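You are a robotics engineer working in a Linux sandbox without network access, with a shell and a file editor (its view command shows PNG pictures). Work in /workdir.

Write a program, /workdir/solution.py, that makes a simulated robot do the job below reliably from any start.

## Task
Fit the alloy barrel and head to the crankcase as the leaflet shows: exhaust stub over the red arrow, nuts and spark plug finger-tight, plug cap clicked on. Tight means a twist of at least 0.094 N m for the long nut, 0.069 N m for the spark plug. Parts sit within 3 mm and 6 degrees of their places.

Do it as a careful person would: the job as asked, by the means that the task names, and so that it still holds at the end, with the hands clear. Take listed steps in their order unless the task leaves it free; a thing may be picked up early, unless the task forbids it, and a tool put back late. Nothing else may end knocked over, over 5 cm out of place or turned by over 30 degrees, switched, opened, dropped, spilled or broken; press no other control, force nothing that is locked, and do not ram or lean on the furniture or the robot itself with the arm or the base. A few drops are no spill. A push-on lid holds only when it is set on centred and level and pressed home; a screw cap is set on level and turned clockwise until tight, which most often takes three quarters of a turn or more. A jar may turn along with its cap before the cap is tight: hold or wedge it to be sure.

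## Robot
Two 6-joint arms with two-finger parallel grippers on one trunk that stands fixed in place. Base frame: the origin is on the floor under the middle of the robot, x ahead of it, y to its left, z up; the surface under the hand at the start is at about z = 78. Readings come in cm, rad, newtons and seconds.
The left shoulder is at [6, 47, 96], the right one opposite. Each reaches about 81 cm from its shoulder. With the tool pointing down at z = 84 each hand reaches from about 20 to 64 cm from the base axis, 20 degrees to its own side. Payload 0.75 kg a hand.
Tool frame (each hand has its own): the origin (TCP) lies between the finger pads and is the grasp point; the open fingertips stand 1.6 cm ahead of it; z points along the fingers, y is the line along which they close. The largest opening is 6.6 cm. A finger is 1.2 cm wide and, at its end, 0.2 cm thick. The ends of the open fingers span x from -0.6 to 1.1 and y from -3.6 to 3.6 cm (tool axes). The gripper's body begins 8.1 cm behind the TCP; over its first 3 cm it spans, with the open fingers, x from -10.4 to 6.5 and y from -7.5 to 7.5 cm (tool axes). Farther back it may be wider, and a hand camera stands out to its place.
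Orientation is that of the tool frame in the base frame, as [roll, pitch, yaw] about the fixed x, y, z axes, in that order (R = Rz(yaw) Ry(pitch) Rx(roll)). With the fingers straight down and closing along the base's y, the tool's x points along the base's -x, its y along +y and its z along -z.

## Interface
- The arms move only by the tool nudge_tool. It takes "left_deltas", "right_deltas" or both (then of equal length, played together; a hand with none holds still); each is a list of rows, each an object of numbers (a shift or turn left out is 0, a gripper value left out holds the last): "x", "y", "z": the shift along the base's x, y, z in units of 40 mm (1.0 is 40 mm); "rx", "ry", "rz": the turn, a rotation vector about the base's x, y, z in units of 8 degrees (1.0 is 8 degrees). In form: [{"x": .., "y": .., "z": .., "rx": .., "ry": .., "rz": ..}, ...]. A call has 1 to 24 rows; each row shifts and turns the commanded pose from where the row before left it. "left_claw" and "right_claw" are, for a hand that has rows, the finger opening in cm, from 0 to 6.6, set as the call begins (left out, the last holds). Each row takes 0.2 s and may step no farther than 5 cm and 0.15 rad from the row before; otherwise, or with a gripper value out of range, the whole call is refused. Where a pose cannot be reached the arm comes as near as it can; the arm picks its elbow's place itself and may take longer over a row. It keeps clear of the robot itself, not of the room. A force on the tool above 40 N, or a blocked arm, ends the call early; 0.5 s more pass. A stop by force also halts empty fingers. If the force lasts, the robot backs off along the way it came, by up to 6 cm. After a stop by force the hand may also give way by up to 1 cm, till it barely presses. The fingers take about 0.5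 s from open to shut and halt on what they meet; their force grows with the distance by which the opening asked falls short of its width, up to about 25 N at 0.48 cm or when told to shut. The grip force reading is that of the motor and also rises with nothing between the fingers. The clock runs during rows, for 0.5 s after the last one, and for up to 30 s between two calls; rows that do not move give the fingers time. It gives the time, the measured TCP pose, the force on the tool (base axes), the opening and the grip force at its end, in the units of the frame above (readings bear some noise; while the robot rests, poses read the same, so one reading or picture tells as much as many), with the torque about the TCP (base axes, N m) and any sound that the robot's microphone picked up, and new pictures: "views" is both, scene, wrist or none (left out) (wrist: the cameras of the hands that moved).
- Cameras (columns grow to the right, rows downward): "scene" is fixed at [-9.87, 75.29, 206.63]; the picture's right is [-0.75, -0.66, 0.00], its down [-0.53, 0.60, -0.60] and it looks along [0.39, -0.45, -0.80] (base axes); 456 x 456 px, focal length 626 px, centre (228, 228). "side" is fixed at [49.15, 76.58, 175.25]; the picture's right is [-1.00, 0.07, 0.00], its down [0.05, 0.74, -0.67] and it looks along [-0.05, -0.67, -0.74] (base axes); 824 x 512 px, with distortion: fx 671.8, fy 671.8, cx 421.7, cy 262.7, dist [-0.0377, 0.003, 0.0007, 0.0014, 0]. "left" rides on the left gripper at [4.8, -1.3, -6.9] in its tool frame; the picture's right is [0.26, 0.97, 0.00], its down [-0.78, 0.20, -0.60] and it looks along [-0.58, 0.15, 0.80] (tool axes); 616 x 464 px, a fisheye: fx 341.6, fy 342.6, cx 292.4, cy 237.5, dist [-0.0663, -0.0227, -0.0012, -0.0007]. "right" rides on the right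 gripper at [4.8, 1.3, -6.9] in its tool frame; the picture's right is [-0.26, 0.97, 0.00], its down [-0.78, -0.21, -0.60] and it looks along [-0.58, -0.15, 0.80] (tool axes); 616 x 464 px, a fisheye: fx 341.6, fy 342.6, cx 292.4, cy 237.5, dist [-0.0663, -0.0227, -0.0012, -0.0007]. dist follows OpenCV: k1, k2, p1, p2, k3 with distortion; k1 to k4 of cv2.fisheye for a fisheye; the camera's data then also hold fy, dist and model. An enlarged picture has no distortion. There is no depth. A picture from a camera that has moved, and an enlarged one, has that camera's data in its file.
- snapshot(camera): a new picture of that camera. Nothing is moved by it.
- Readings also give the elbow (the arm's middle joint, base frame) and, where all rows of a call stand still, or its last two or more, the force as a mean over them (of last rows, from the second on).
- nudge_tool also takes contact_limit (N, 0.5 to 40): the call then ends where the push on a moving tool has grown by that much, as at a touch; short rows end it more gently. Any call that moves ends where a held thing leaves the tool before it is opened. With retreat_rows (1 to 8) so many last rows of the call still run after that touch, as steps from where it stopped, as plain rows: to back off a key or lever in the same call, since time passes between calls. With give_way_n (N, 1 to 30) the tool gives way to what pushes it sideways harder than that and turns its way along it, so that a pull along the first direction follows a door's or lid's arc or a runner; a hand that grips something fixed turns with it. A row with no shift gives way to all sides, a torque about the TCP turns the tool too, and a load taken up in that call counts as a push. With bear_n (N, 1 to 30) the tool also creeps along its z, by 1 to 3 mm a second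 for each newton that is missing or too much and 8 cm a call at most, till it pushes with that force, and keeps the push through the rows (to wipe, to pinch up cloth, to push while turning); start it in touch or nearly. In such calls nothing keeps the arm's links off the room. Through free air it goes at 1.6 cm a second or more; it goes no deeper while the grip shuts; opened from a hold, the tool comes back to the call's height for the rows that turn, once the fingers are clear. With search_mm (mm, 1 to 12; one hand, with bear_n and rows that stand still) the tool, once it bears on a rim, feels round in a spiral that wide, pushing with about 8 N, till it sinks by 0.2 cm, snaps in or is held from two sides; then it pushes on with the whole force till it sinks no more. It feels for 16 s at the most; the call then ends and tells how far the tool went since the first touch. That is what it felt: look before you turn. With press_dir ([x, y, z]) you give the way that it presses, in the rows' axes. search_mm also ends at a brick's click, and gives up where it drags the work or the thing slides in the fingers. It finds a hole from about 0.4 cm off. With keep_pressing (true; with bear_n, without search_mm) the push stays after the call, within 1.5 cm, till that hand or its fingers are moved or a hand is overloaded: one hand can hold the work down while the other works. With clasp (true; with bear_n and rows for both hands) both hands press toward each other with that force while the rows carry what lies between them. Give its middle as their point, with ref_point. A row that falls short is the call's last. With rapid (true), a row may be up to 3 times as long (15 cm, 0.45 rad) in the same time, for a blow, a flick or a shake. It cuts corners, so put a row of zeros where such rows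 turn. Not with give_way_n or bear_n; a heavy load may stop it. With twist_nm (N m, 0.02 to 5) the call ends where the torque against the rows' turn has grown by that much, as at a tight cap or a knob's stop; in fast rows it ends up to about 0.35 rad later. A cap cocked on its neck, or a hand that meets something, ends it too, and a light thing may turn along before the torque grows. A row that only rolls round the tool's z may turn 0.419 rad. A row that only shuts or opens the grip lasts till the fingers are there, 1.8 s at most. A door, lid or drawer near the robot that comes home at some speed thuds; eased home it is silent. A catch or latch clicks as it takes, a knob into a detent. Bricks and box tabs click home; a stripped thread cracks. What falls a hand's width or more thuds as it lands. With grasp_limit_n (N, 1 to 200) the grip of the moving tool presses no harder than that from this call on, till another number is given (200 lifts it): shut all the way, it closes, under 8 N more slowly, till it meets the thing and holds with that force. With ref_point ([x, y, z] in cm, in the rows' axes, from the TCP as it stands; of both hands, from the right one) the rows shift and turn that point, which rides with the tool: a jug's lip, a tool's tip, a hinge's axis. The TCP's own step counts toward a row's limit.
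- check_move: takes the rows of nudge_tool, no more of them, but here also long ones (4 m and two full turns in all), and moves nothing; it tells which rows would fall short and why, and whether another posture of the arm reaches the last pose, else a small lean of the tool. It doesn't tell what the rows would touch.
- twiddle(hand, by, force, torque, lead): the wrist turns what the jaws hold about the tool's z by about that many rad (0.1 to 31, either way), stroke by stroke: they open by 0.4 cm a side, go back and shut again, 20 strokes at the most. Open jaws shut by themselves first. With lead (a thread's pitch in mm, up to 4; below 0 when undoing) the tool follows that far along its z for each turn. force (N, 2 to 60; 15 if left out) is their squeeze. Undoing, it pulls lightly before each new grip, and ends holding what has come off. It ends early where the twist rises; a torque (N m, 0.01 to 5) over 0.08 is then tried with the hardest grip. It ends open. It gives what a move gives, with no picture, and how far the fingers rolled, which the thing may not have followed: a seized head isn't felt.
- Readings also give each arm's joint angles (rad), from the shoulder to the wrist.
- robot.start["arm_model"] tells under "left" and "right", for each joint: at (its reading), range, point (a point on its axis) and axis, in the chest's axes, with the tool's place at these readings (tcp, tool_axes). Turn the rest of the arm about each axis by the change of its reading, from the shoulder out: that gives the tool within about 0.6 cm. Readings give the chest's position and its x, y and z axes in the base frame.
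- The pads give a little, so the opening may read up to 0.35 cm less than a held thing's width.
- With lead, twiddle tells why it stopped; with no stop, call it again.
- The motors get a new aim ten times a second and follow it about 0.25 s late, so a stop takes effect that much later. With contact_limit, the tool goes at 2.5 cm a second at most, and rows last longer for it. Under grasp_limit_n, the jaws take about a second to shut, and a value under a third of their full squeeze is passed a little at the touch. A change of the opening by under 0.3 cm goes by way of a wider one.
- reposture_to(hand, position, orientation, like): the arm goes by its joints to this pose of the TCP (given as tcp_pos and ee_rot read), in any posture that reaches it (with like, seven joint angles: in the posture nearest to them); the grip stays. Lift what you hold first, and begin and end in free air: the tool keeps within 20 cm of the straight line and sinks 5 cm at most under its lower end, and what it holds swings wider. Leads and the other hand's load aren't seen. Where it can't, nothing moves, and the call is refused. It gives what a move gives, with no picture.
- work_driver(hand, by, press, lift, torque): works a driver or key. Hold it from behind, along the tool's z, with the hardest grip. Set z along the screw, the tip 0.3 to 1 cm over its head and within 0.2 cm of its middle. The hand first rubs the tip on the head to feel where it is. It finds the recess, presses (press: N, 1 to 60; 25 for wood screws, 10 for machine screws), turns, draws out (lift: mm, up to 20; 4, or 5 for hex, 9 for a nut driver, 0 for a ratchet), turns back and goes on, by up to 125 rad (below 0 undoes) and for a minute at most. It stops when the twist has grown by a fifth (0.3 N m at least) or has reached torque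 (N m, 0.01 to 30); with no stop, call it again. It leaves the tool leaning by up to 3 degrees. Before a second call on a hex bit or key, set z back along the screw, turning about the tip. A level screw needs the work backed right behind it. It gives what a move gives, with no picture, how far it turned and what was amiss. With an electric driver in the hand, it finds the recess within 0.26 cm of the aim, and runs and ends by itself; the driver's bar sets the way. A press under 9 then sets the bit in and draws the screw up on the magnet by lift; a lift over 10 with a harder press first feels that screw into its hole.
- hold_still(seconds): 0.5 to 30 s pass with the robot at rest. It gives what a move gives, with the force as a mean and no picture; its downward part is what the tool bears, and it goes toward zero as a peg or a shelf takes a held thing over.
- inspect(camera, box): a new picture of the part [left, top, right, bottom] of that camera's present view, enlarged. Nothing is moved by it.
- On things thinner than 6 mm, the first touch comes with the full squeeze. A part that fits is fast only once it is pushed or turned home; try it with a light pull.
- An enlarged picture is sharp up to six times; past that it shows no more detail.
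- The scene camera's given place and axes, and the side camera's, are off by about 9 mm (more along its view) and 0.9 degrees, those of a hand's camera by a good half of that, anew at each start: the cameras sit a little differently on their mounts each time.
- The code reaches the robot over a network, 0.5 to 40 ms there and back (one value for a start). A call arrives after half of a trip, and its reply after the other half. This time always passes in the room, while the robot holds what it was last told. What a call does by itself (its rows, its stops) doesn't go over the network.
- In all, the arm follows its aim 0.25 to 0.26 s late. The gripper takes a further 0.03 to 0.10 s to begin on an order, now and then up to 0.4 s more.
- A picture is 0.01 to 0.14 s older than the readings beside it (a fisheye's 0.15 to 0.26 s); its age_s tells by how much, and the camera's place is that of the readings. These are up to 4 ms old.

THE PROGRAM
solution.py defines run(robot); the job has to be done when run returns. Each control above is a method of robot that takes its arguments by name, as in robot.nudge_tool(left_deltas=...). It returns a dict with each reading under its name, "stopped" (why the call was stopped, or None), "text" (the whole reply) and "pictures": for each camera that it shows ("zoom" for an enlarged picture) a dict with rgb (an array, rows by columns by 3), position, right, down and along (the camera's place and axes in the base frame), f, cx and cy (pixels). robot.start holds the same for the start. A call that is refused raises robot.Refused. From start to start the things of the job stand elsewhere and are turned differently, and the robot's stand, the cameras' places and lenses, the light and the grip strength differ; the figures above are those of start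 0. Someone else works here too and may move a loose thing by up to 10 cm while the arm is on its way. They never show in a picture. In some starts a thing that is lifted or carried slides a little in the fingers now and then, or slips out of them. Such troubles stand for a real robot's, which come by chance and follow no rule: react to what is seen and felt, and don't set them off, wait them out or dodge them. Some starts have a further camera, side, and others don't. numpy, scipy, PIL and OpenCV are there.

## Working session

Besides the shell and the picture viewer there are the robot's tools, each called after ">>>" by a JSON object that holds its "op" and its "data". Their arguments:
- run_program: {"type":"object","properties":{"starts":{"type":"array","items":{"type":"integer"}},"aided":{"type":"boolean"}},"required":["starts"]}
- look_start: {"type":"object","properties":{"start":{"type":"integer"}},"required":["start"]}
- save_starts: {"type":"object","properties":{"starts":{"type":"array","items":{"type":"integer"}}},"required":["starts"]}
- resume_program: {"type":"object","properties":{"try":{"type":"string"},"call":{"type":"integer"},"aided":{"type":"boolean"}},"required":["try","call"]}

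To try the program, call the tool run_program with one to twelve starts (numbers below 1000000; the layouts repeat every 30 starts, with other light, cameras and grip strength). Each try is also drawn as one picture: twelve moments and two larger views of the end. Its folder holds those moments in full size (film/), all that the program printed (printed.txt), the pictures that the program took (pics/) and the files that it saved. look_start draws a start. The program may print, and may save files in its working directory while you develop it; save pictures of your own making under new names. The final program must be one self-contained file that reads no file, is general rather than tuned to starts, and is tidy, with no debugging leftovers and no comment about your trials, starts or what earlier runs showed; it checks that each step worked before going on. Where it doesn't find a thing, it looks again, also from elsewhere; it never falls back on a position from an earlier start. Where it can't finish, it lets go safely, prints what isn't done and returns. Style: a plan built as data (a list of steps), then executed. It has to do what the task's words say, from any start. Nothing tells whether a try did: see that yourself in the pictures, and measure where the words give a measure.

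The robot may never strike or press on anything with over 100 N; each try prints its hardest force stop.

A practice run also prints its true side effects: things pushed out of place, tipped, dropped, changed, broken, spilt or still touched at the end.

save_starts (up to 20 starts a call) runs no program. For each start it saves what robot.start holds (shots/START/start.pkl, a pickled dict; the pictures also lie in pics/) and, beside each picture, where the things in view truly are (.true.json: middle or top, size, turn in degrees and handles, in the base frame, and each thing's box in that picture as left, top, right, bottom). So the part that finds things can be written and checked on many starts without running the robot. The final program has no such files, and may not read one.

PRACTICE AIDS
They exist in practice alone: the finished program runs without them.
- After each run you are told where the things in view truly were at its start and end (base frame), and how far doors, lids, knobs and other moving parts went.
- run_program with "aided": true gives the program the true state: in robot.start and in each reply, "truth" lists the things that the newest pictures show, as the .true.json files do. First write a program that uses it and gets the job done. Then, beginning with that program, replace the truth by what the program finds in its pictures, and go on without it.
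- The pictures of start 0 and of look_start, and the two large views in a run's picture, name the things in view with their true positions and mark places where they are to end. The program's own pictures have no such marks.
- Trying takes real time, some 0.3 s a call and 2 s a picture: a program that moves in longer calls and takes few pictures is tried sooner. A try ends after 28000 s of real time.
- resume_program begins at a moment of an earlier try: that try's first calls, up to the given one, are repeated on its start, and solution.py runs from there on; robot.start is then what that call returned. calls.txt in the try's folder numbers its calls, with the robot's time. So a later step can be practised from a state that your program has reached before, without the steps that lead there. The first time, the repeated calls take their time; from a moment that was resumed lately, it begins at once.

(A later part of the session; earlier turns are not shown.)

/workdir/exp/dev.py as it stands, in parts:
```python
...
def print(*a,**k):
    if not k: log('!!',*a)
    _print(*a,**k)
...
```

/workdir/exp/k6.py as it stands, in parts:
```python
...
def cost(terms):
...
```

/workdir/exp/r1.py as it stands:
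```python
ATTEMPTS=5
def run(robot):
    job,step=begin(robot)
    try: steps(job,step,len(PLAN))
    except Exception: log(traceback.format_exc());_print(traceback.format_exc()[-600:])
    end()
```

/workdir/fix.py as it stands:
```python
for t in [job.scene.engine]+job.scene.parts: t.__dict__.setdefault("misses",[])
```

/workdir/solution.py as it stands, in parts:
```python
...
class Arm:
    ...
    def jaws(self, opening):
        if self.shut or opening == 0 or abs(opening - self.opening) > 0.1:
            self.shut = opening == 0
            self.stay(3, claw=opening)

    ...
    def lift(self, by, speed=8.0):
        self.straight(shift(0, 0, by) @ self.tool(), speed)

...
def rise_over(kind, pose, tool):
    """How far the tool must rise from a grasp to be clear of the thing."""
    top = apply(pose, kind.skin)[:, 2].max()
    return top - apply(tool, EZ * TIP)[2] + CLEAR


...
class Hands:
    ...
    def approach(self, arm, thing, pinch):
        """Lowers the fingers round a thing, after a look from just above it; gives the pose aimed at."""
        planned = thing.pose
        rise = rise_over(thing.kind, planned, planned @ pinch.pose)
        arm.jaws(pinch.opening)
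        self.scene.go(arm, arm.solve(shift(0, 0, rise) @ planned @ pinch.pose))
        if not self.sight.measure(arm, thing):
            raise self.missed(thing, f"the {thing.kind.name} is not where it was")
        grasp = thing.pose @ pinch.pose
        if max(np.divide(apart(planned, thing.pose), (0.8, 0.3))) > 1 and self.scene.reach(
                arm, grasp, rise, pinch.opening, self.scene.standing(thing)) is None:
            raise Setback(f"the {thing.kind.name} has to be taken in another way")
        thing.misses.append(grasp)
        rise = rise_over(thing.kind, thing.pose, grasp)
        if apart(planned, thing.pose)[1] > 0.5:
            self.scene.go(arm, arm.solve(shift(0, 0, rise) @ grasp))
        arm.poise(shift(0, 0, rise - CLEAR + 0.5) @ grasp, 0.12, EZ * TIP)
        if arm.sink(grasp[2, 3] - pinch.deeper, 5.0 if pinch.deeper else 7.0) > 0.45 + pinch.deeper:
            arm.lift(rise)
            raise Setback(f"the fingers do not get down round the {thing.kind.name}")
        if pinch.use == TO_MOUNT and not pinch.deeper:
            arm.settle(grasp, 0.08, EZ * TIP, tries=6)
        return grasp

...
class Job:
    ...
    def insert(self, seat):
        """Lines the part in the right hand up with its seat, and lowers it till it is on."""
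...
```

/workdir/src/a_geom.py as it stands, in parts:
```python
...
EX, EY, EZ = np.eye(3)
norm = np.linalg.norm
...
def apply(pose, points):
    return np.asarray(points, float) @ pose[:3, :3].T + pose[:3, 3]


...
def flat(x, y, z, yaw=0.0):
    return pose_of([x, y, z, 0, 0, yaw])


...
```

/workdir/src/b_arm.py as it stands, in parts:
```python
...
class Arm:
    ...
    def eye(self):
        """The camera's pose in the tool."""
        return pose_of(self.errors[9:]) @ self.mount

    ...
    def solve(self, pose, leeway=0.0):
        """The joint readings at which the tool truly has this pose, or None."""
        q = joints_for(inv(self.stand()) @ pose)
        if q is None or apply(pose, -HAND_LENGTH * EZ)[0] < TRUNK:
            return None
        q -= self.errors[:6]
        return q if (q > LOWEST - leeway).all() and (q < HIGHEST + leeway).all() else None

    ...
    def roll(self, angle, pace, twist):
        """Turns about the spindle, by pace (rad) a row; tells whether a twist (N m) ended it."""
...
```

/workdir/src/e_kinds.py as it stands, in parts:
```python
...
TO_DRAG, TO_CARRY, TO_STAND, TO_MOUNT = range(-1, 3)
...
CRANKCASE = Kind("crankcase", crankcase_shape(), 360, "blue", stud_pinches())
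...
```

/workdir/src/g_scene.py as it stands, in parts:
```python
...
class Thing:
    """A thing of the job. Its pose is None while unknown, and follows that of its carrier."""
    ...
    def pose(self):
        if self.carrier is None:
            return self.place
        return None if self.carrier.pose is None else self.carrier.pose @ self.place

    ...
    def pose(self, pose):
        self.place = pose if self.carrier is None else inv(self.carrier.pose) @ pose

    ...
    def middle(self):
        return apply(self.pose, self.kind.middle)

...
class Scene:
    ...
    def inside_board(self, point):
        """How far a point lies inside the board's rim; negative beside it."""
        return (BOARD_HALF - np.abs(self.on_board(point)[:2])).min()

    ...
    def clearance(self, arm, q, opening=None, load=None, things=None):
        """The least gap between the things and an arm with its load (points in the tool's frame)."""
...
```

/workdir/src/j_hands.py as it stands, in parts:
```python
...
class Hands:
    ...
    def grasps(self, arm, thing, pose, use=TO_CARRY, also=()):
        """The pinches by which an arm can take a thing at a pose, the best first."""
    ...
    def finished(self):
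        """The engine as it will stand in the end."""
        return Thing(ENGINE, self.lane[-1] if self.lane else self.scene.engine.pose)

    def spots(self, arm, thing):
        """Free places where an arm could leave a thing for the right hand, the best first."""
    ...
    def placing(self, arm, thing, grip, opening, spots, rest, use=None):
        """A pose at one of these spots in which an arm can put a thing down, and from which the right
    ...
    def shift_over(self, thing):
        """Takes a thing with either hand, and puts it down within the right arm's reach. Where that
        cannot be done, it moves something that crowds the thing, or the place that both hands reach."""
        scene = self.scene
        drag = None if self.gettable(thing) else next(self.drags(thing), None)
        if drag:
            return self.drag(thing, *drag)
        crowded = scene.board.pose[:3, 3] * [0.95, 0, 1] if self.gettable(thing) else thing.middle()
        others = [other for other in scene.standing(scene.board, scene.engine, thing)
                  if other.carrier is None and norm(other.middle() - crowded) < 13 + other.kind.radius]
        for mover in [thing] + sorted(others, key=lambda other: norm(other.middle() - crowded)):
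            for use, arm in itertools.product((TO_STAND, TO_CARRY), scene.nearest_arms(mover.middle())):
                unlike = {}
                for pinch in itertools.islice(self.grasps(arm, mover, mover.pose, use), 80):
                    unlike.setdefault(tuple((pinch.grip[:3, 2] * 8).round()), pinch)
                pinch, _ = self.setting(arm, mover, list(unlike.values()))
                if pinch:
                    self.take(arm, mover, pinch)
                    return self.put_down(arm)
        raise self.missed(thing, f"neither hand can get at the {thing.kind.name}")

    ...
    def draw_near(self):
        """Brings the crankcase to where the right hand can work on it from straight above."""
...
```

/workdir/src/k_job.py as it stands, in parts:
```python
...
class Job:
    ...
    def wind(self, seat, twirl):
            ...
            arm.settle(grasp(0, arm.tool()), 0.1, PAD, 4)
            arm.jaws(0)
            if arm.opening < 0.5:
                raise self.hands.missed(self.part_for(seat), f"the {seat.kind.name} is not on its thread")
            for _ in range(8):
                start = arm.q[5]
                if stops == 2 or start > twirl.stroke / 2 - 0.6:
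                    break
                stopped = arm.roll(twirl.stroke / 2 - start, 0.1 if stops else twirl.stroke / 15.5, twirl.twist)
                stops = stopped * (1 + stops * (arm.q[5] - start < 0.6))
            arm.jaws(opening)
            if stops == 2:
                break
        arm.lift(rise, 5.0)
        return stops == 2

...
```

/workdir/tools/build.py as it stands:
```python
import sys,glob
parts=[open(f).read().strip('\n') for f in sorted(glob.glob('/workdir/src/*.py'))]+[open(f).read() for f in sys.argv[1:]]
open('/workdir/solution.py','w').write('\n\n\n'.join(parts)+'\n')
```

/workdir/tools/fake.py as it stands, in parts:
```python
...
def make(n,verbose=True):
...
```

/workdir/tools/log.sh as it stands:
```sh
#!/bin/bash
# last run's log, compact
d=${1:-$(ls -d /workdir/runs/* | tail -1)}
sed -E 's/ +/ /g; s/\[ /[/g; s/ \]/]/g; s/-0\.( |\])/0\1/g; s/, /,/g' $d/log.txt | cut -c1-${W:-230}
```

```bash
cd /workdir && export OMP_NUM_THREADS=1 OPENBLAS_NUM_THREADS=1 && python3 - <<'EOF'
import sys;sys.path.insert(0,'tools');from sub import *
sub('j','''            arm.jaws(pinch.opening)
            arm.lift(rise)
''','''            arm.jaws(pinch.opening)
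            arm.lift(rise_over(thing.kind, thing.pose, grasp))
''')
EOF
python3 tools/build.py && python3 tools/lint.py; python3 exp/q5.py >/dev/null; python3 - <<'EOF'
import cv2
i=cv2.imread('/tmp/lay.png')
t=lambda n:i[n//5*210:n//5*210+210,n%5*330:n%5*330+330]
import numpy as np
cv2.imwrite('/tmp/l2.png',cv2.resize(np.hstack([t(23),t(27)]),None,fx=2,fy=2))
EOF
python3 tools/fake.py 27 23
```

```text
unknown attrs ['Refused', 'equations', 'inspect', 'nudge_tool', 'reduceat', 'setter', 'start']
long lines [1371]
27 FAIL fit the base gasket: neither hand can get at the base gasket cpu 15 calls 164 t 237 R:barrel(66,-20)L30>(44,-50) R:head(47,-21)L0>(58,-61) R:crankc(59,-1)L38>(58,-10) R:crankc(57,-9)L30>(56,-18) R:crankc(55,-18)L30>(48,-24) R:crankc(50,-24)L30>(46,-26) L:nut(41,7)L8>(43,-2) R:nut(43,-2)L8>(54,-40)
23 FAIL run a long nut down: neither hand can get at the long nut cpu 18 calls 358 t 542 R:barrel(60,-24)L10>(43,-44) R:head(42,-16)L0>(53,-58) R:nut(40,-25)L0>(49,-34) L:nut(42,7)L0>(38,0) R:crankc(54,4)L38>(53,-5) R:crankc(52,-4)L30>(51,-13) R:crankc(50,-13)L30>(43,-18) R:crankc(45,-19)L30>(43,-20) L:gasket(41,22)L10>(48,-2) R:gasket(48,-2)L0! R:barrel(43,-44)L0! L:gasket(55,21)L10>(48,-1) R:gasket(48,-1)L0! R:head(53,-58)L0! R:nut(49,-34)L0 R:nut(38,0)L0 L:nut(34,10)L8>(38,-5) R:nut(38,-5)L0
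```

View /tmp/l2.png

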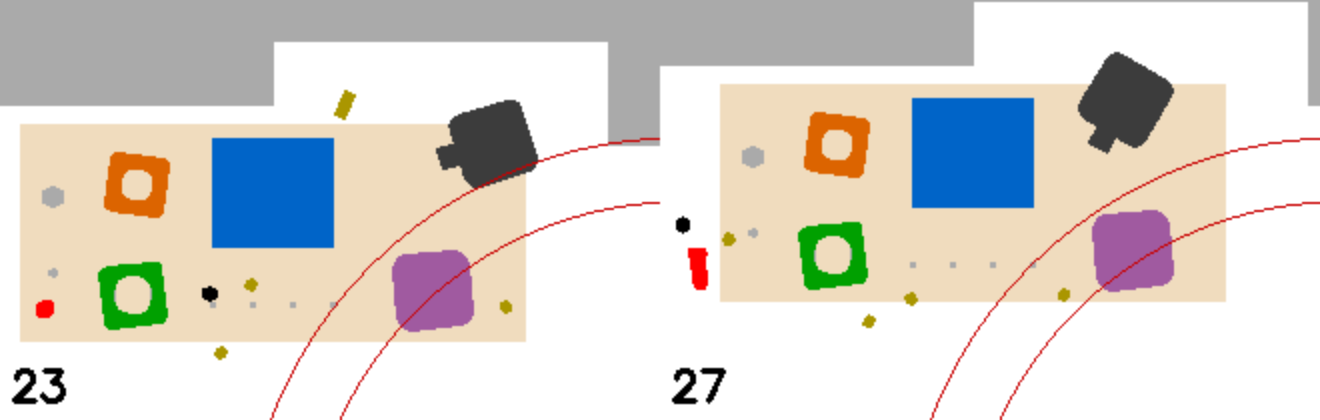

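```bash
cd /workdir && export OMP_NUM_THREADS=1 OPENBLAS_NUM_THREADS=1 && cat > exp/q8.py <<'EOF'
import sys;sys.argv=sys.argv[:1]
exec(open('/workdir/tools/fake.py').read())
robot,job=make(27);sc=job.scene;h=job.hands
job.draw_near();g=sc.parts[0];L=job.left
S=h.spots(L,g);print(len(S))
G=list(itertools.islice(h.grasps(L,g,g.pose,TO_STAND),200));print(len(G))
U={}
for p in G: U.setdefault(tuple((p.grip[:3,2]*8).round())+(np.sign(p.grip[1,3]),),p)
print(list(U))
for i,s in enumerate(S):
    r=next(h.grasps(job.right,g,flat(*s,0),TO_MOUNT,[h.finished()]),None) is not None
    l=[k for k,p in enumerate(U.values()) if h.placing(L,g,p.grip,p.opening,[s],np.eye(4)) is not None] if r else None
    if r: print(i,s.round(1),[round(norm((s-a.shoulder)[:2]),1) for a in sc.arms],r,l)
EOF
python3 exp/q8.py | head -60
```

```text
135
139
[(np.float64(-0.0), np.float64(0.0), np.float64(-8.0), np.float64(-1.0)), (np.float64(-0.0), np.float64(0.0), np.float64(-8.0), np.float64(1.0)), (np.float64(1.0), np.float64(0.0), np.float64(-8.0), np.float64(-1.0)), (np.float64(1.0), np.float64(0.0), np.float64(-8.0), np.float64(1.0)), (np.float64(-1.0), np.float64(0.0), np.float64(-8.0), np.float64(-1.0)), (np.float64(-1.0), np.float64(0.0), np.float64(-8.0), np.float64(1.0)), (np.float64(3.0), np.float64(0.0), np.float64(-8.0), np.float64(-1.0)), (np.float64(3.0), np.float64(0.0), np.float64(-8.0), np.float64(1.0)), (np.float64(-3.0), np.float64(0.0), np.float64(-8.0), np.float64(1.0)), (np.float64(-3.0), np.float64(0.0), np.float64(-8.0), np.float64(-1.0)), (np.float64(4.0), np.float64(0.0), np.float64(-7.0), np.float64(-1.0)), (np.float64(4.0), np.float64(0.0), np.float64(-7.0), np.float64(1.0)), (np.float64(-4.0), np.float64(0.0), np.float64(-7.0), np.float64(1.0)), (np.float64(-4.0), np.float64(0.0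), np.float64(-7.0), np.float64(-1.0)), (np.float64(5.0), np.float64(0.0), np.float64(-6.0), np.float64(-1.0)), (np.float64(-5.0), np.float64(0.0), np.float64(-6.0), np.float64(-1.0)), (np.float64(5.0), np.float64(0.0), np.float64(-6.0), np.float64(1.0)), (np.float64(-5.0), np.float64(0.0), np.float64(-6.0), np.float64(1.0))]
14 [51.  -5.  79.2] [np.float64(61.6), np.float64(68.8)] True [10, 11, 12, 13, 14, 15, 16, 17]
20 [51.  -6.  79.2] [np.float64(60.9), np.float64(69.5)] True [10, 11, 12, 13, 14, 15, 16, 17]
25 [52.  -5.  79.2] [np.float64(62.3), np.float64(69.4)] True [10, 11, 12, 13, 14, 15, 16, 17]
28 [51.  -7.  79.2] [np.float64(60.2), np.float64(70.3)] True [10, 11, 12, 13, 14, 15, 16, 17]
31 [52.  -6.  79.2] [np.float64(61.6), np.float64(70.2)] True [10, 11, 12, 13, 14, 15, 16, 17]
40 [52.  -7.  79.2] [np.float64(61.0), np.float64(70.9)] True [10, 11, 14, 15, 16, 17]
43 [53.  -6.  79.2] [np.float64(62.4), np.float64(70.8)] True [10, 11, 14, 15, 16, 17]
48 [52.  -8.  79.2] [np.float64(60.3), np.float64(71.7)] True [14, 15, 16, 17]
52 [53.  -7.  79.2] [np.float64(61.7), np.float64(71.6)] True [14, 15, 16, 17]
57 [52.  -9.  79.2] [np.float64(59.7), np.float64(72.5)] True [14, 15, 16, 17]
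61 [53.  -8.  79.2] [np.float64(61.1), np.float64(72.4)] True [14, 15, 16, 17]
66 [54.  -7.  79.2] [np.float64(62.5), np.float64(72.3)] True [14, 15, 16, 17]
68 [ 51.  -10.   79.2] [np.float64(58.3), np.float64(72.6)] True [14, 15, 16, 17]
71 [53.  -9.  79.2] [np.float64(60.5), np.float64(73.1)] True [14, 15, 16, 17]
75 [54.  -8.  79.2] [np.float64(61.9), np.float64(73.0)] True [14, 15, 17]
84 [ 52.  -10.   79.2] [np.float64(59.1), np.float64(73.3)] True [14, 16]
86 [54.  -9.  79.2] [np.float64(61.2), np.float64(73.8)] True []
91 [55.  -8.  79.2] [np.float64(62.6), np.float64(73.7)] True []
94 [ 51.  -11.   79.2] [np.float64(57.6), np.float64(73.4)] True [16]
97 [ 53.  -10.   79.2] [np.float64(59.8), np.float64(73.9)] True []
109 [ 50.  -12.   79.2] [np.float64(56.2), np.float64(73.6)] True []
112 [ 52.  -11.   79.2] [np.float64(58.4), np.float64(74.0)] True []
115 [ 54.  -10.   79.2] [np.float64(60.6), np.float64(74.5)] True []
120 [ 51.  -12.   79.2] [np.float64(57.0), np.float64(74.2)] True []
123 [ 53.  -11.   79.2] [np.float64(59.2), np.float64(74.7)] True []
131 [ 52.  -12.   79.2] [np.float64(57.8), np.float64(74.8)] True []
```

```bash
cd /workdir && export OMP_NUM_THREADS=1 OPENBLAS_NUM_THREADS=1 && cat > exp/q8.py <<'EOF'
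import sys;sys.argv=sys.argv[:1]
exec(open('/workdir/tools/fake.py').read())
robot,job=make(27);sc=job.scene;h=job.hands
job.draw_near();g=sc.parts[0];L=job.left
S=h.spots(L,g);print(len(S))
G=list(itertools.islice(h.grasps(L,g,g.pose,TO_STAND),200));print([int((p.grip[0,2]*8).round()) for p in G])
EOF
python3 exp/q8.py | head -60
```

```text
135
[0, 0, 0, 0, 0, 0, 0, 0, 0, 0, 0, 0, 1, 1, 1, -1, -1, 0, -1, 1, 1, 1, -1, -1, -1, 1, 1, -1, -1, 1, -1, 1, 1, 0, 0, -1, 1, -1, 0, -1, 1, -1, 1, -1, 1, -1, 3, 1, 3, 3, 3, -3, -3, -3, -3, -3, -3, -3, -3, -3, 3, 3, -3, 3, -3, 3, 3, 3, 3, -3, 3, 3, 3, -1, 3, 3, -3, -3, -3, -3, 4, 4, -4, 4, -4, 4, 4, -4, -4, -4, 4, -4, 4, 4, 4, -4, 4, -4, -4, 5, 4, 4, -5, -4, -5, -4, -4, -4, 5, -4, 5, 5, 4, 5, 5, -5, 0, 0, 0, 0, 0, 0, 0, 0, 5, 0, 0, 0, 0, -5, 0, 0, 0, 0, 5, -5, -5, -5, -5]
```

```bash
cd /workdir && export OMP_NUM_THREADS=1 OPENBLAS_NUM_THREADS=1 && python3 - <<'EOF'
import sys;sys.path.insert(0,'tools');from sub import *
sub('j','mover.pose, use), 80)','mover.pose, use), 150)')
EOF
python3 tools/build.py; python3 tools/fake.py 27; cat > exp/q8.py <<'EOF'
import sys;sys.argv=sys.argv[:1]
exec(open('/workdir/tools/fake.py').read())
robot,job=make(23);sc=job.scene;h=job.hands
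nut=max(sc.parts[4:8],key=lambda t:t.middle()[0]);print(nut.middle(),nut.pose[:3,2],sc.inside_board(nut.middle()))
e0=sc.engine.pose
for t in sc.parts:
    if t is not nut: t.pose=None
sc.engine.pose=flat(40,-70,78,0)
for a in sc.arms:
  for p in list(h.grasps(a,nut,nut.pose))[:30]:
    T=nut.pose@p.pose;q=a.solve(T);print(a.side,'z',T[:3,2].round(2),'y',T[:3,1].round(2),'wrist',apply(T,-20*EZ).round(),p.use,p.cost.round(1),q.round(2),'clear to engine0 %.1f'%sc.clearance(a,q,p.opening,None,[Thing(CRANKCASE,e0)]))
EOF
python3 exp/q8.py
```

```text
27 ok cpu 17 calls 599 t 888 R:barrel(66,-20)L30>(44,-50) R:head(47,-21)L0>(58,-61) R:crankc(59,-1)L38>(58,-10) R:crankc(57,-9)L30>(56,-18) R:crankc(55,-18)L30>(48,-24) R:crankc(50,-24)L30>(46,-26) L:gasket(46,16)L30>(51,-5) R:gasket(51,-5)L0! R:barrel(44,-50)L0! L:gasket(60,16)L30>(51,-5) R:gasket(51,-5)L0! R:head(58,-61)L0! R:nut(41,-12)L0 L:nut(41,7)L8>(43,-2) R:nut(43,-2)L0 L:nut(38,12)L15>(43,-5) R:nut(43,-5)L0 L:nut(48,30)L7>(43,-2) R:nut(43,-2)L0 L:plug(50,35)L15>(43,-5) R:plug(43,-5)L0 L:cap(44,33)L45>(43,-6) R:cap(43,-6)L0!
[65.   -5.   78.65] [-0.93  0.36  0.  ] -2.5
right z [ 0.67  0.23 -0.71] y [-0.33  0.95  0.  ] wrist [ 51. -10.  94.] 1 3.9 [ 0.68  1.15  0.71 -0.46  0.57  0.65] clear to engine0 -1.1
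```

```bash
cd /workdir && python3 tools/build.py exp/dev.py exp/r1.py && cat resume.txt
```

```text
/workdir/runs/037_start387/ck_0560.pkl
```

>>> {"op": "resume_program", "data": {"try": "037_start387", "call": 560, "aided": true}}

```text
start 387: the program ran to its end; ended at 2145 s after 1078 calls; force stops 0; side effects: none; picture: runs/040_start387/film.png
truly, at the start (base frame, cm): crankcase middle [59.0, -1.0, 89.2], turned -90.0 degrees; base gasket middle [46.2, 16.5, 80.1], turned -84.0 degrees; alloy barrel middle [65.1, -19.8, 83.2], turned -121.0 degrees; copper head gasket middle [60.0, 16.0, 80.0], turned -98.0 degrees; cylinder head middle [46.8, -21.0, 80.7], turned -85.0 degrees; long nut middle [48.2, 29.5, 80.7], turned 173.0 degrees; long nut middle [40.7, 6.7, 80.7], turned -77.0 degrees; long nut middle [41.3, -12.4, 80.7], turned -84.0 degrees; long nut middle [37.9, 12.0, 79.5], turned 24.0 degrees; spark plug middle [50.0, 35.3, 81.2], turned -153.0 degrees; plug cap middle [44.5, 33.3, 79.0], turned -175.0 degrees; engine parts board middle [54.0, -1.0, 79.3], turned -90.0 degrees
truly, at the end (base frame, cm): crankcase middle [47.3, -26.4, 89.2], turned -82.0 degrees; base gasket middle [47.3, -26.3, 90.1], turned 98.0 degrees; alloy barrel middle [46.6, -26.5, 92.9], turned -82.0 degrees; copper head gasket middle [47.3, -26.3, 97.0], turned 98.0 degrees; cylinder head middle [47.3, -26.3, 98.5], turned -82.0 degrees; long nut middle [44.9, -29.6, 99.7], turned -81.0 degrees; long nut middle [44.1, -24.0, 99.7], turned 41.0 degrees; long nut middle [50.4, -28.8, 99.7], turned -148.0 degrees; long nut middle [49.7, -23.3, 99.7], turned -100.0 degrees; spark plug middle [47.3, -26.3, 100.8], turned 61.0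 degrees; plug cap middle [47.3, -26.3, 103.3], turned 43.0 degrees; vice jaw middle [36.9, -64.0, 85.0], slid to 0.0 (shut 0.0, open 8.0); vice screw bar middle [29.5, -64.0, 82.6], turned to 0.0 degrees (shut 0.0, open 200.0)
truly, parts that move: vice jaw slides from 0 (shut) to 80 (open) mm: 0 at the start, 0 to 0 on the way, 0 at the end; vice screw bar turns from 0 (shut) to 200 (open) degrees: 0 at the start, 0 to 0 on the way, 0 at the end; top spares chest drawer slides from 0 (shut) to 315 (open) mm: 0 at the start, 0 to 0 on the way, 0 at the end; parts scale tare button slides from 0 (shut) to 2 (open) mm: -0 at the start, -0 to -0 on the way, -0 at the end
Setback in 'tighten a long nut': the right arm was stopped in row 18 (right hand): the held thing left the tool; the commanded pose is now the measured one
DONE
```

```bash
cd /workdir && head -50 runs/040_start387/log.txt | cut -c1-190; grep -n -B14 -A22 '!! Setback' runs/040_start387/log.txt | cut -c1-170
```

```text
[560 749s] resumed right [ 0.04  0.29  0.42 -0.05  0.26  0.13]
[560 749s] resumed left [-0.09 -0.17 -0.73 -0.07  0.58 -0.05]
[560 749s] STEP 5 fit the head gasket cpu 2
[560 749s]  PICK right copper head gasket [ 55.28 -18.29  80.07] y69.3 t9.9 lean 17 use -1 cost 1.4
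[564 754s]    refit r copper head gasket m0.95 n143  d [ 0.07 -0.1  -0.07] [ 0.2 -0.   0.1] [ 55.35 -18.4   80.  ] y69.4 t9.9 | true [55.0, -17.8, 80.1] y159.0 t170 z[78.9, 81.3] 
[567 757s]    settle True 2 [-0.09  0.05 -0.16] [-0.5 -0.1  0.1]
[573 764s]    sink left 0.34 moved [ 0.08  0.   -1.99] [-0.2 -0.4  0.2] F [2.2 2.9 5.8]
[580 777s]   sweep r [ 47.02 -12.21  79.2 ] ['copper head gasket']
[581 777s]    examine r copper head gasket m0.89 n174 True [ 51.42 -12.29  79.28] y54.5 t0.6 | true [51.0, -11.7, 79.2] y145.0 t180 z[79.2, 79.3]
[581 777s]  PICK right copper head gasket [ 51.42 -12.29  79.25] y54.5 t0.0 lean 0 use 2 cost 1.0
[585 782s]    refit r copper head gasket m0.95 n150  d [ 0.06 -0.02 -0.06] [ 0.7 -0.2  0. ] [ 51.47 -12.31  79.19] y54.5 t0.8 | true [51.0, -11.7, 79.2] y145.0 t180 z[79.2, 79.3] 
[587 784s]    settle True 1 [ 0.02  0.08 -0.09] [ 0.2 -0.  -0.2]
[590 787s]    sink left 0.21 moved [ 0.09  0.1  -0.62] [ 0.3 -0.1 -0.1] F [-6.1 -3.9  5.4]
[594 791s]    grip r copper head gasket m0.93 n139  d [-0.04  0.14  0.03] [-0.  -0.3 -0.9] [ 51.52 -12.35  82.5 ] y55.3 t0.4 | true [51.0, -11.7, 82.6] y146.0 t179 z[82.5, 82.7] w2.3
[594 791s]  INSERT copper head gasket
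[597 796s]    grip r copper head gasket m0.96 n144  d [ 0.04  0.02 -0.01] [-0.1 -0.2  0.1] [ 47.92 -26.38 102.6 ] y7.3 t1.2 | true [47.6, -25.8, 102.7] y98.0 t179 z[102.5, 102.8] w2.3
[598 796s]    refit r crankcase m0.77 n390  d [ 0.01 -0.03 -0.03] [ 0.1 -0.2 -0. ] [ 47.52 -26.92  89.13] y-83.2 t0.2 | true [47.2, -26.4, 89.2] y-83.0 t0 z[79.2, 99.3] 
[599 796s]    refit r crankcase m0.86 n202  d [ 0.02 -0.02  0.01] [0.1 0.1 0. ] [ 47.54 -26.93  89.14] y-83.1 t0.2 | true [47.2, -26.4, 89.2] y-83.0 t0 z[79.2, 99.3] 
[605 802s]    settle True 5 [-0.03  0.02  0.04] [ 0.3 -0.4 -0. ]
[609 806s]    sink left -0.22 moved [ 0.03 -0.09 -1.68] [-0.1 -0.3 -0.1] F [6.7 2.8 1.3]
[611 808s]    sink left 0.03 moved [-0.07  0.01 -0.35] [0.  0.1 0. ] F [3.3 1.9 2.3]
[611 808s]  RELEASE copper head gasket [ 47.46 -27.03  97.75] y6.8 t0.8 w 2.3 F [3.3 1.9 2.3]
[615 811s]    refit r copper head gasket m0.91 n137  d [-0.08 -0.05 -0.  ] [-0.  -0.3  0.4] [ 47.45 -27.01  96.92] y-82.7 t0.4 | true [47.2, -26.4, 97.0] y98.0 t180 z[96.9, 97.0] 
[615 811s] STEP 6 fit the head cpu 4
[615 811s]  PICK right cylinder head [ 58.03 -59.38  79.47] y60.2 t0.0 lean 0 use 2 cost 0.0
[619 817s]    refit r cylinder head m0.95 n405  d [-0.03 -0.01 -0.15] [ 0.3  0.  -0. ] [ 58.01 -59.39  79.32] y60.2 t0.3 | true [57.9, -58.8, 79.5] y-119.0 t0 z[78.0, 81.0] 
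[620 818s]    settle True 0 [0.09 0.05 0.14] [ 0.  -0.2  0.2]
[623 821s]    sink left -0.08 moved [-0.09 -0.08 -1.75] [ 0.   0.1 -0. ] F [-1.2 -0.2  0.6]
[623 821s]    settle True 0 [ 0.   -0.03 -0.08] [ 0.1 -0.1  0.2]
[627 825s]    grip r cylinder head m0.94 n370  d [0.01 0.01 0.1 ] [-0.3  0.2 -0. ] [ 57.88 -59.44  83.66] y59.7 t1.0 | true [57.9, -58.8, 83.9] y-120.0 t1 z[82.2, 85.5] w5.87
[627 825s]  INSERT cylinder head
[630 832s]    grip r cylinder head m0.95 n375  d [-0.01 -0.04 -0.02] [ 0.3 -0.3  0. ] [ 48.22 -26.94 103.92] y96.9 t0.8 | true [47.9, -26.4, 104.0] y-83.0 t1 z[102.4, 105.6] w5.87
[631 832s]    refit r crankcase m0.78 n198  d [-0.03  0.02 -0.02] [ 0.  -0.3  0. ] [ 47.51 -26.91  89.12] y-83.1 t0.4 | true [47.2, -26.4, 89.2] y-83.0 t0 z[79.2, 99.3] 
[632 832s]    refit r crankcase m0.97 n76  d [ 0.01 -0.    0.01] [-0.   0.1 -0. ] [ 47.52 -26.91  89.12] y-83.1 t0.3 | true [47.2, -26.4, 89.2] y-83.0 t0 z[79.2, 99.3] 
[636 836s]    settle True 3 [-0.04  0.01  0.15] [ 0.1 -0.3  0.3]
[640 840s]    sink left -0.14 moved [-0.   -0.01 -1.69] [-0.1 -0.1 -0. ] F [ 9.6  5.9 -1.2]
[644 844s]    sink left 0.01 moved [-0.11 -0.11 -1.14] [-0.1  0.2 -0.2] F [ 6.5  2.  -4.1]
[644 844s]  RELEASE cylinder head [ 47.29 -27.06  98.45] y96.9 t0.5 w 5.87 F [ 6.5  2.  -4.1]
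[648 848s]    refit r cylinder head m0.88 n369  d [-0.05 -0.   -0.03] [-0.4  0.3 -0. ] [ 47.42 -26.95  98.4 ] y-83.2 t0.2 | true [47.1, -26.4, 98.5] y-83.0 t0 z[97.0, 100.0] 
[648 848s] STEP 7 run a long nut down cpu 5
[648 848s]  PICK right long nut [ 41.69 -12.87  80.7 ] y7.1 t0.0 lean 0 use 2 cost 0.0
[652 854s]    refit r long nut m0.88 n155  d [ 0.05 -0.15 -0.14] [ 0.4 -0.4 -0.9] [ 41.74 -13.02  80.56] y6.2 t0.6 | true [41.2, -12.5, 80.7] y-84.0 t0 z[79.2, 82.2] 
[653 855s]    settle True 0 [ 0.11 -0.01  0.  ] [0.1 0.1 0.4]
[657 858s]    sink left -0.11 moved [-0.01 -0.04 -1.91] [-0.1 -0.1 -0.1] F [0.5 0.9 1.1]
[661 861s]    settle True 4 [ 0.04  0.02 -0.2 ] [-0.  -0.2 -0.4]
[665 865s]    grip r long nut m0.95 n125  d [-0.01 -0.07  0.12] [ 0.5 -1.1  0.9] [ 41.83 -12.87  84.66] y4.9 t1.5 | true [41.3, -12.4, 84.8] y-85.0 t1 z[83.3, 86.3] w1.23
[665 865s]  INSERT long nut
[668 871s]    grip r long nut m0.88 n117  d [-0.04 -0.01  0.18] [-0.   0.4 -0.8] [ 50.94 -28.9  103.46] y-21.9 t0.3 | true [50.6, -28.3, 103.6] y-112.0 t1 z[102.1, 105.1] w1.23
[669 871s]    refit r crankcase m0.81 n516  d [-0.02 -0.02 -0.02] [-0.  -0.2  0. ] [ 47.5  -26.93  89.1 ] y-83.1 t0.5 | true [47.2, -26.4, 89.2] y-83.0 t0 z[79.2, 99.3] 
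[670 871s]    refit r crankcase m0.90 n155  d [ 0.06 -0.01  0.01] [-0.   0.4 -0. ] [ 47.56 -26.94  89.1 ] y-83.1 t0.2 | true [47.2, -26.4, 89.2] y-83.0 t0 z[79.2, 99.3] 
259-[1221 1640s]    roll -1.04>1.04  lag 18 Mz 0.16 w 1.21 tip 21.09
260-[1224 1643s]    settle True 2 [-0.12  0.04 -0.26] [-0.1  0.6 -0.1]
261-[1227 1647s]    settle True 2 [ 0.04 -0.   -0.14] [0.1 0.4 0.2]
262-[1230 1650s]    roll -1.06>-0.95  lag 16 Mz -0.12 w 1.21 tip 21.14
263-[1232 1653s] STEP 15 tighten a long nut cpu 23
264-[1235 1655s]    refit r crankcase m0.61 n763  d [-0.03  0.08 -0.05] [-0.5  0.2  0.3] [ 47.51 -26.92  89.08] y-83.1 t0.2 | true [47.2, -26.4, 89.2] y-83.0 t0 z[79.2, 9
265-[1236 1655s]    refit r crankcase m0.63 n428  d [-0.02 -0.06 -0.03] [ 0.4 -0.2 -0.1] [ 47.49 -26.98  89.05] y-83.2 t0.2 | true [47.2, -26.4, 89.2] y-83.0 t0 z[79.2, 9
266-[1238 1658s]    settle True 1 [-0.   -0.02 -0.22] [0.1 0.2 0. ]
267-[1241 1661s]    sink left 0.03 moved [-0.03 -0.01 -1.45] [-0.  0.  0.] F [10.3  3.3  3.1]
268-[1241 1661s]    settle True 0 [-0.03 -0.03 -0.07] [0.1 0.3 0. ]
269-[1242 1662s]    roll -1.09>-1.05  lag 26 Mz 0.01 w 2.43 tip 21.36
270-[1243 1663s]    settle True 1 [-0.04 -0.07  0.06] [-0.   0.2  0. ]
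271-[1246 1667s]    roll -1.05>-0.69  lag 20 Mz 0.3 w 1.25 tip 21.39
272-[1247 1671s]   nudge_tool {'twist_nm': 0.22, 'rapid': False} stopped in row 18 (right hand): the held thing left the tool; the commanded pose is now the measured one
273:[1247 1671s] !! Setback in 'tighten a long nut': the right arm was stopped in row 18 (right hand): the held thing left the tool; the commanded pose is now the measure
274-[1247 1671s]  RECOVER
275-[1254 1678s]    refit r crankcase m0.68 n833  d [ 0.14  0.03 -0.07] [-0.   0.1  0.3] [ 47.63 -26.94  88.98] y-82.9 t0.1 | true [47.3, -26.4, 89.2] y-82.0 t0 z[79.2, 9
276-[1258 1689s]    refit r crankcase m0.63 n779  d [-0.01 -0.01 -0.06] [-0.2  0.1  0.3] [ 47.62 -26.95  89.1 ] y-82.6 t0.2 | true [47.3, -26.4, 89.2] y-82.0 t0 z[79.2, 9
277-[1259 1689s]    refit r crankcase m0.62 n422  d [-0.03 -0.06 -0.03] [ 0.4 -0.2 -0.2] [ 47.59 -27.01  89.07] y-82.7 t0.2 | true [47.3, -26.4, 89.2] y-82.0 t0 z[79.2, 9
278-[1261 1692s]    settle True 1 [ 0.05 -0.07 -0.22] [0.2 0.6 0.1]
279-[1265 1696s]    sink left -0.19 moved [-0.05 -0.04 -1.67] [-0.  -0.2 -0.2] F [9.7 2.8 1.8]
280-[1265 1696s]    settle True 0 [-0.   -0.11 -0.3 ] [0.2 0.5 0. ]
281-[1266 1697s]    roll -1.08>-1.05  lag -1 Mz -0.03 w 2.37 tip 21.12
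282-[1266 1697s]    settle True 0 [-0.03 -0.08 -0.18] [0.3 0.6 0. ]
283-[1269 1701s]    roll -1.05>-0.68  lag 10 Mz 0.13 w 1.24 tip 21.16
284-[1270 1706s]    roll -0.68>1.06  lag 9 Mz 0.0 w 1.37 tip 21.46
285-[1272 1708s]    settle True 1 [ 0.03 -0.09  0.22] [ 0.  -0.4 -0.7]
286-[1275 1711s]    settle True 2 [ 0.01 -0.07  0.05] [ 0.3 -0.1  0.2]
287-[1278 1715s]    roll -1.05>-0.66  lag 2 Mz 0.13 w 1.24 tip 21.36
288-[1279 1720s]    roll -0.66>1.06  lag 2 Mz 0.0 w 1.37 tip 21.44
289-[1281 1722s]    settle True 1 [0.01 0.07 0.08] [-0.   0.1 -0.1]
290-[1285 1726s]    settle True 3 [-0.04 -0.    0.1 ] [ 0.3 -0.1  0.2]
291-[1288 1730s]    roll -1.04>-0.63  lag 2 Mz 0.1 w 1.22 tip 21.3
292-[1289 1735s]    roll -0.63>1.05  lag 11 Mz 0.04 w 1.39 tip 21.26
293-[1291 1737s]    settle True 1 [ 0.01 -0.22 -0.2 ] [-0.5  0.4 -0.2]
294-[1294 1740s]    settle True 2 [ 0.04 -0.08 -0.04] [-0.4  0.   0.2]
295-[1297 1744s]    roll -1.04>-0.61  lag 5 Mz 0.11 w 1.24 tip 21.23
```

```bash
cd /workdir && cat tools/rolls.sh; grep -E 'STEP|roll' runs/040_start387/log.txt | sed -E 's/^\[[0-9]+ [0-9]+s\] +//; s/roll //; s/lag /L/; s/Mz /M/; s/w /w/; s/tip /t/' | tr '\n' '|' | sed 's/STEP/\nSTEP/g' | cut -c1-900
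```

```text
W=200 /workdir/tools/log.sh $1 | grep  "nuts\|STEP\|SETB\|roll\|heard\|stopped\|Error\|BAD" | sed -E 's/ d \[.*\| true/ true/; s/^\[[0-9]+ [0-9]+s\] (roll|nuts)/\1/; s/lag -?[0-9]+ Mz //' | awk '/^roll/{sub(/^roll /,"");printf "%s; ",$0;next}{print}'

STEP 5 fit the head gasket cpu 2|
STEP 6 fit the head cpu 4|
STEP 7 run a long nut down cpu 5|-2.62>2.62  L12 M0.0 w1.19 t21.03|-2.61>2.62  L11 M0.02 w1.2 t21.33|-2.61>2.62  L11 M-0.02 w1.19 t21.5|-2.62>2.62  L13 M0.02 w1.2 t21.13|-2.61>2.62  L7 M0.04 w1.23 t21.43|-2.62>2.62  L14 M0.03 w1.21 t21.12|-2.61>2.62  L13 M0.03 w1.23 t21.39|
STEP 8 run a long nut down cpu 7|-2.62>2.62  L14 M0.02 w1.37 t21.38|-2.62>2.62  L14 M0.01 w1.21 t21.39|-2.62>2.63  L14 M0.01 w1.23 t21.28|-2.62>2.62  L17 M0.04 w1.19 t21.12|-2.62>2.62  L13 M0.02 w1.22 t21.38|-2.62>2.62  L20 M-0.02 w1.21 t21.29|-2.62>2.62  L15 M0.02 w1.22 t21.32|
STEP 9 run a long nut down cpu 11|-2.61>2.62  L10 M-0.02 w1.23 t21.39|-2.62>2.62  L11 M0.04 w1.21 t21.46|-2.62>2.62  L12 M0.01 w1.22 t21.16|-2.61>2.62  L14 M0.04 w1.22 t21.46|-2.61>2.61  L18 M0.0 w1.19 t21.19|-2.61>2.61  L16 M0.0 w1.22 t21.35|-2.61>2.61  L16 M0.0 w1.22 t21.41|
STEP 10 run a long nut down cpu 15|-2.60>2.63  L15 M0.0 w1.21 t20.96|-2.62>2.63  L16 M0.01 w1.2 t21.31|-2.61>2.62  L14 M0.01 w1.21 t21.08|-2.61>2.62  L13 M0.03 w1.21 t21.28|-2.62>2.63  L14 M0.04 w1.22 t21.11|-2.61>2.62  L20 M0.02 w1.21 t21.44|-2.62>2.62  L17 M0.04 w1.18 t21.4|
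STEP 11 tighten a long nut cpu 19|-1.09>-1.05  L10 M0.0 w2.42 t21.12|-1.05>1.05  L25 M0.13 w1.23 t21.25|-1.05>-0.77  L16 M0.05 w1.19 t21.36|-0.77>-0.73  L21 M0.0 w1.19 t21.35|
STEP 12 tighten a long nut cpu 20|-1.05>0.89  L21 M0.08 w1.21 t21.32|-1.04>-0.81  L11 M0.14 w1.26 t21.08|
STEP 13 tighten a long nut cpu 21|-1.04>1.04  L-1 M-0.01 w1.36 t21.47|-1.05>-0.62  L-1 M-0.09 w1.22 t21.29|-0.62>-0.57  L5 M-0.1 w1.22 t21.28|
STEP 14 tighten a long nut cpu 22|-1.07>-1.05  L21 M0.02 w2.4 t21.18|-1.04>1.04  L18 M0.16 w1.21 t21.09|-1.06>-0.95  L16 M-0.12 w1.21 t21.14|
STEP 15 tighten a long nut cpu 23|-1.09>-1.05  L26 M0.01 w2.43 t21.36|-1.05>-0.69  L20 M0.3 w1.25 t21.39|-1.08>-1.05  L-1 M-0.03 w2.37 t21.12|-1.05>-0.68  L10 M0.13 w1.24 t21.16|-0.68>1.06  L9 M0.0 w1.37 t21.46|-1.05>-0.66  L2 M0.13 w1.24 t21.36|-0.66>1.06  L2 M0.0 w1.37 t21.44|-1.04>-0.63  L2 M0.1 w1.22 t21.3|-0.63>1.05  L11 M0.04 w1.39 t21.26|-1.04>-0.61  L5 M0.11 w1.24 t21.23|-0.61>1.06  L1 M0.12 w1.4 t21.22|-1.05>-0.60  L-3 M0.1 w1.23 t21.51|-0.60>-0.55  L-1 M0.12 w1.25 t21.51|
STEP 16 tighten a long nut cpu 29|-1.04>-0.71  L-9 M-0.15 w1.21 t21.25|-0.71>-0.66  L-4 M0.0 w1.21 t21.25|
STEP 17 tighten a long nut cpu 30|-1.04>-0.38  L12 M-0.14 w1.24 t21.21|-0.38>-0.32  L15 M0.12 w1.24 t21.22|
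STEP 18 tighten a long nut cpu 31|-1.06>-1.05  L8 M0.02 w2.41 t21.22|-1.04>-0.78  L3 M-0.15 w1.24 t21.04|-0.78>-0.71  L8 M0.13 w1.22 t21.02|
STEP 19 screwthe spark plug in cpu 32|-2.61>2.62  L1 M0.06 w0.97 t21.73|-2.62>2.61  L6 M0.03 w0.95 t22.14|-2.62>2.62  L6 M0.04 w0.94 t21.69|-2.61>2.61  L7 M0.03 w0.94 t21.98|-2.62>2.42  L4 M0.06 w0.94 t21.82|-2.62>-2.38  L15 M0.02 w0.95 t22.04|
STEP 20 tighten the spark plug cpu 37|-1.04>-0.57  L14 M0.09 w1.49 t20.74|-0.57>-0.54  L16 M0.18 w1.5 t20.75|
STEP 21 click the plug cap on cpu 38|
STEP 22 take the hands clear cpu 42|
```

```bash
cd /workdir && export OMP_NUM_THREADS=1 OPENBLAS_NUM_THREADS=1 && python3 - <<'EOF'
import sys;sys.path.insert(0,'tools');from sub import *
sub('k','''                stopped = arm.roll(twirl.stroke / 2 - start, 0.1 if stops else twirl.stroke / 15.5, twirl.twist)
''','''                manner = (0.1, min(twirl.twist, 0.13)) if stops else (twirl.stroke / 15.5, twirl.twist)
                stopped = arm.roll(twirl.stroke / 2 - start, *manner)
''')
EOF
python3 tools/build.py && python3 tools/lint.py; python3 tools/build.py exp/dev.py exp/r1.py
```

```text
unknown attrs ['Refused', 'equations', 'inspect', 'nudge_tool', 'reduceat', 'setter', 'start']
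long lines [1371]
```

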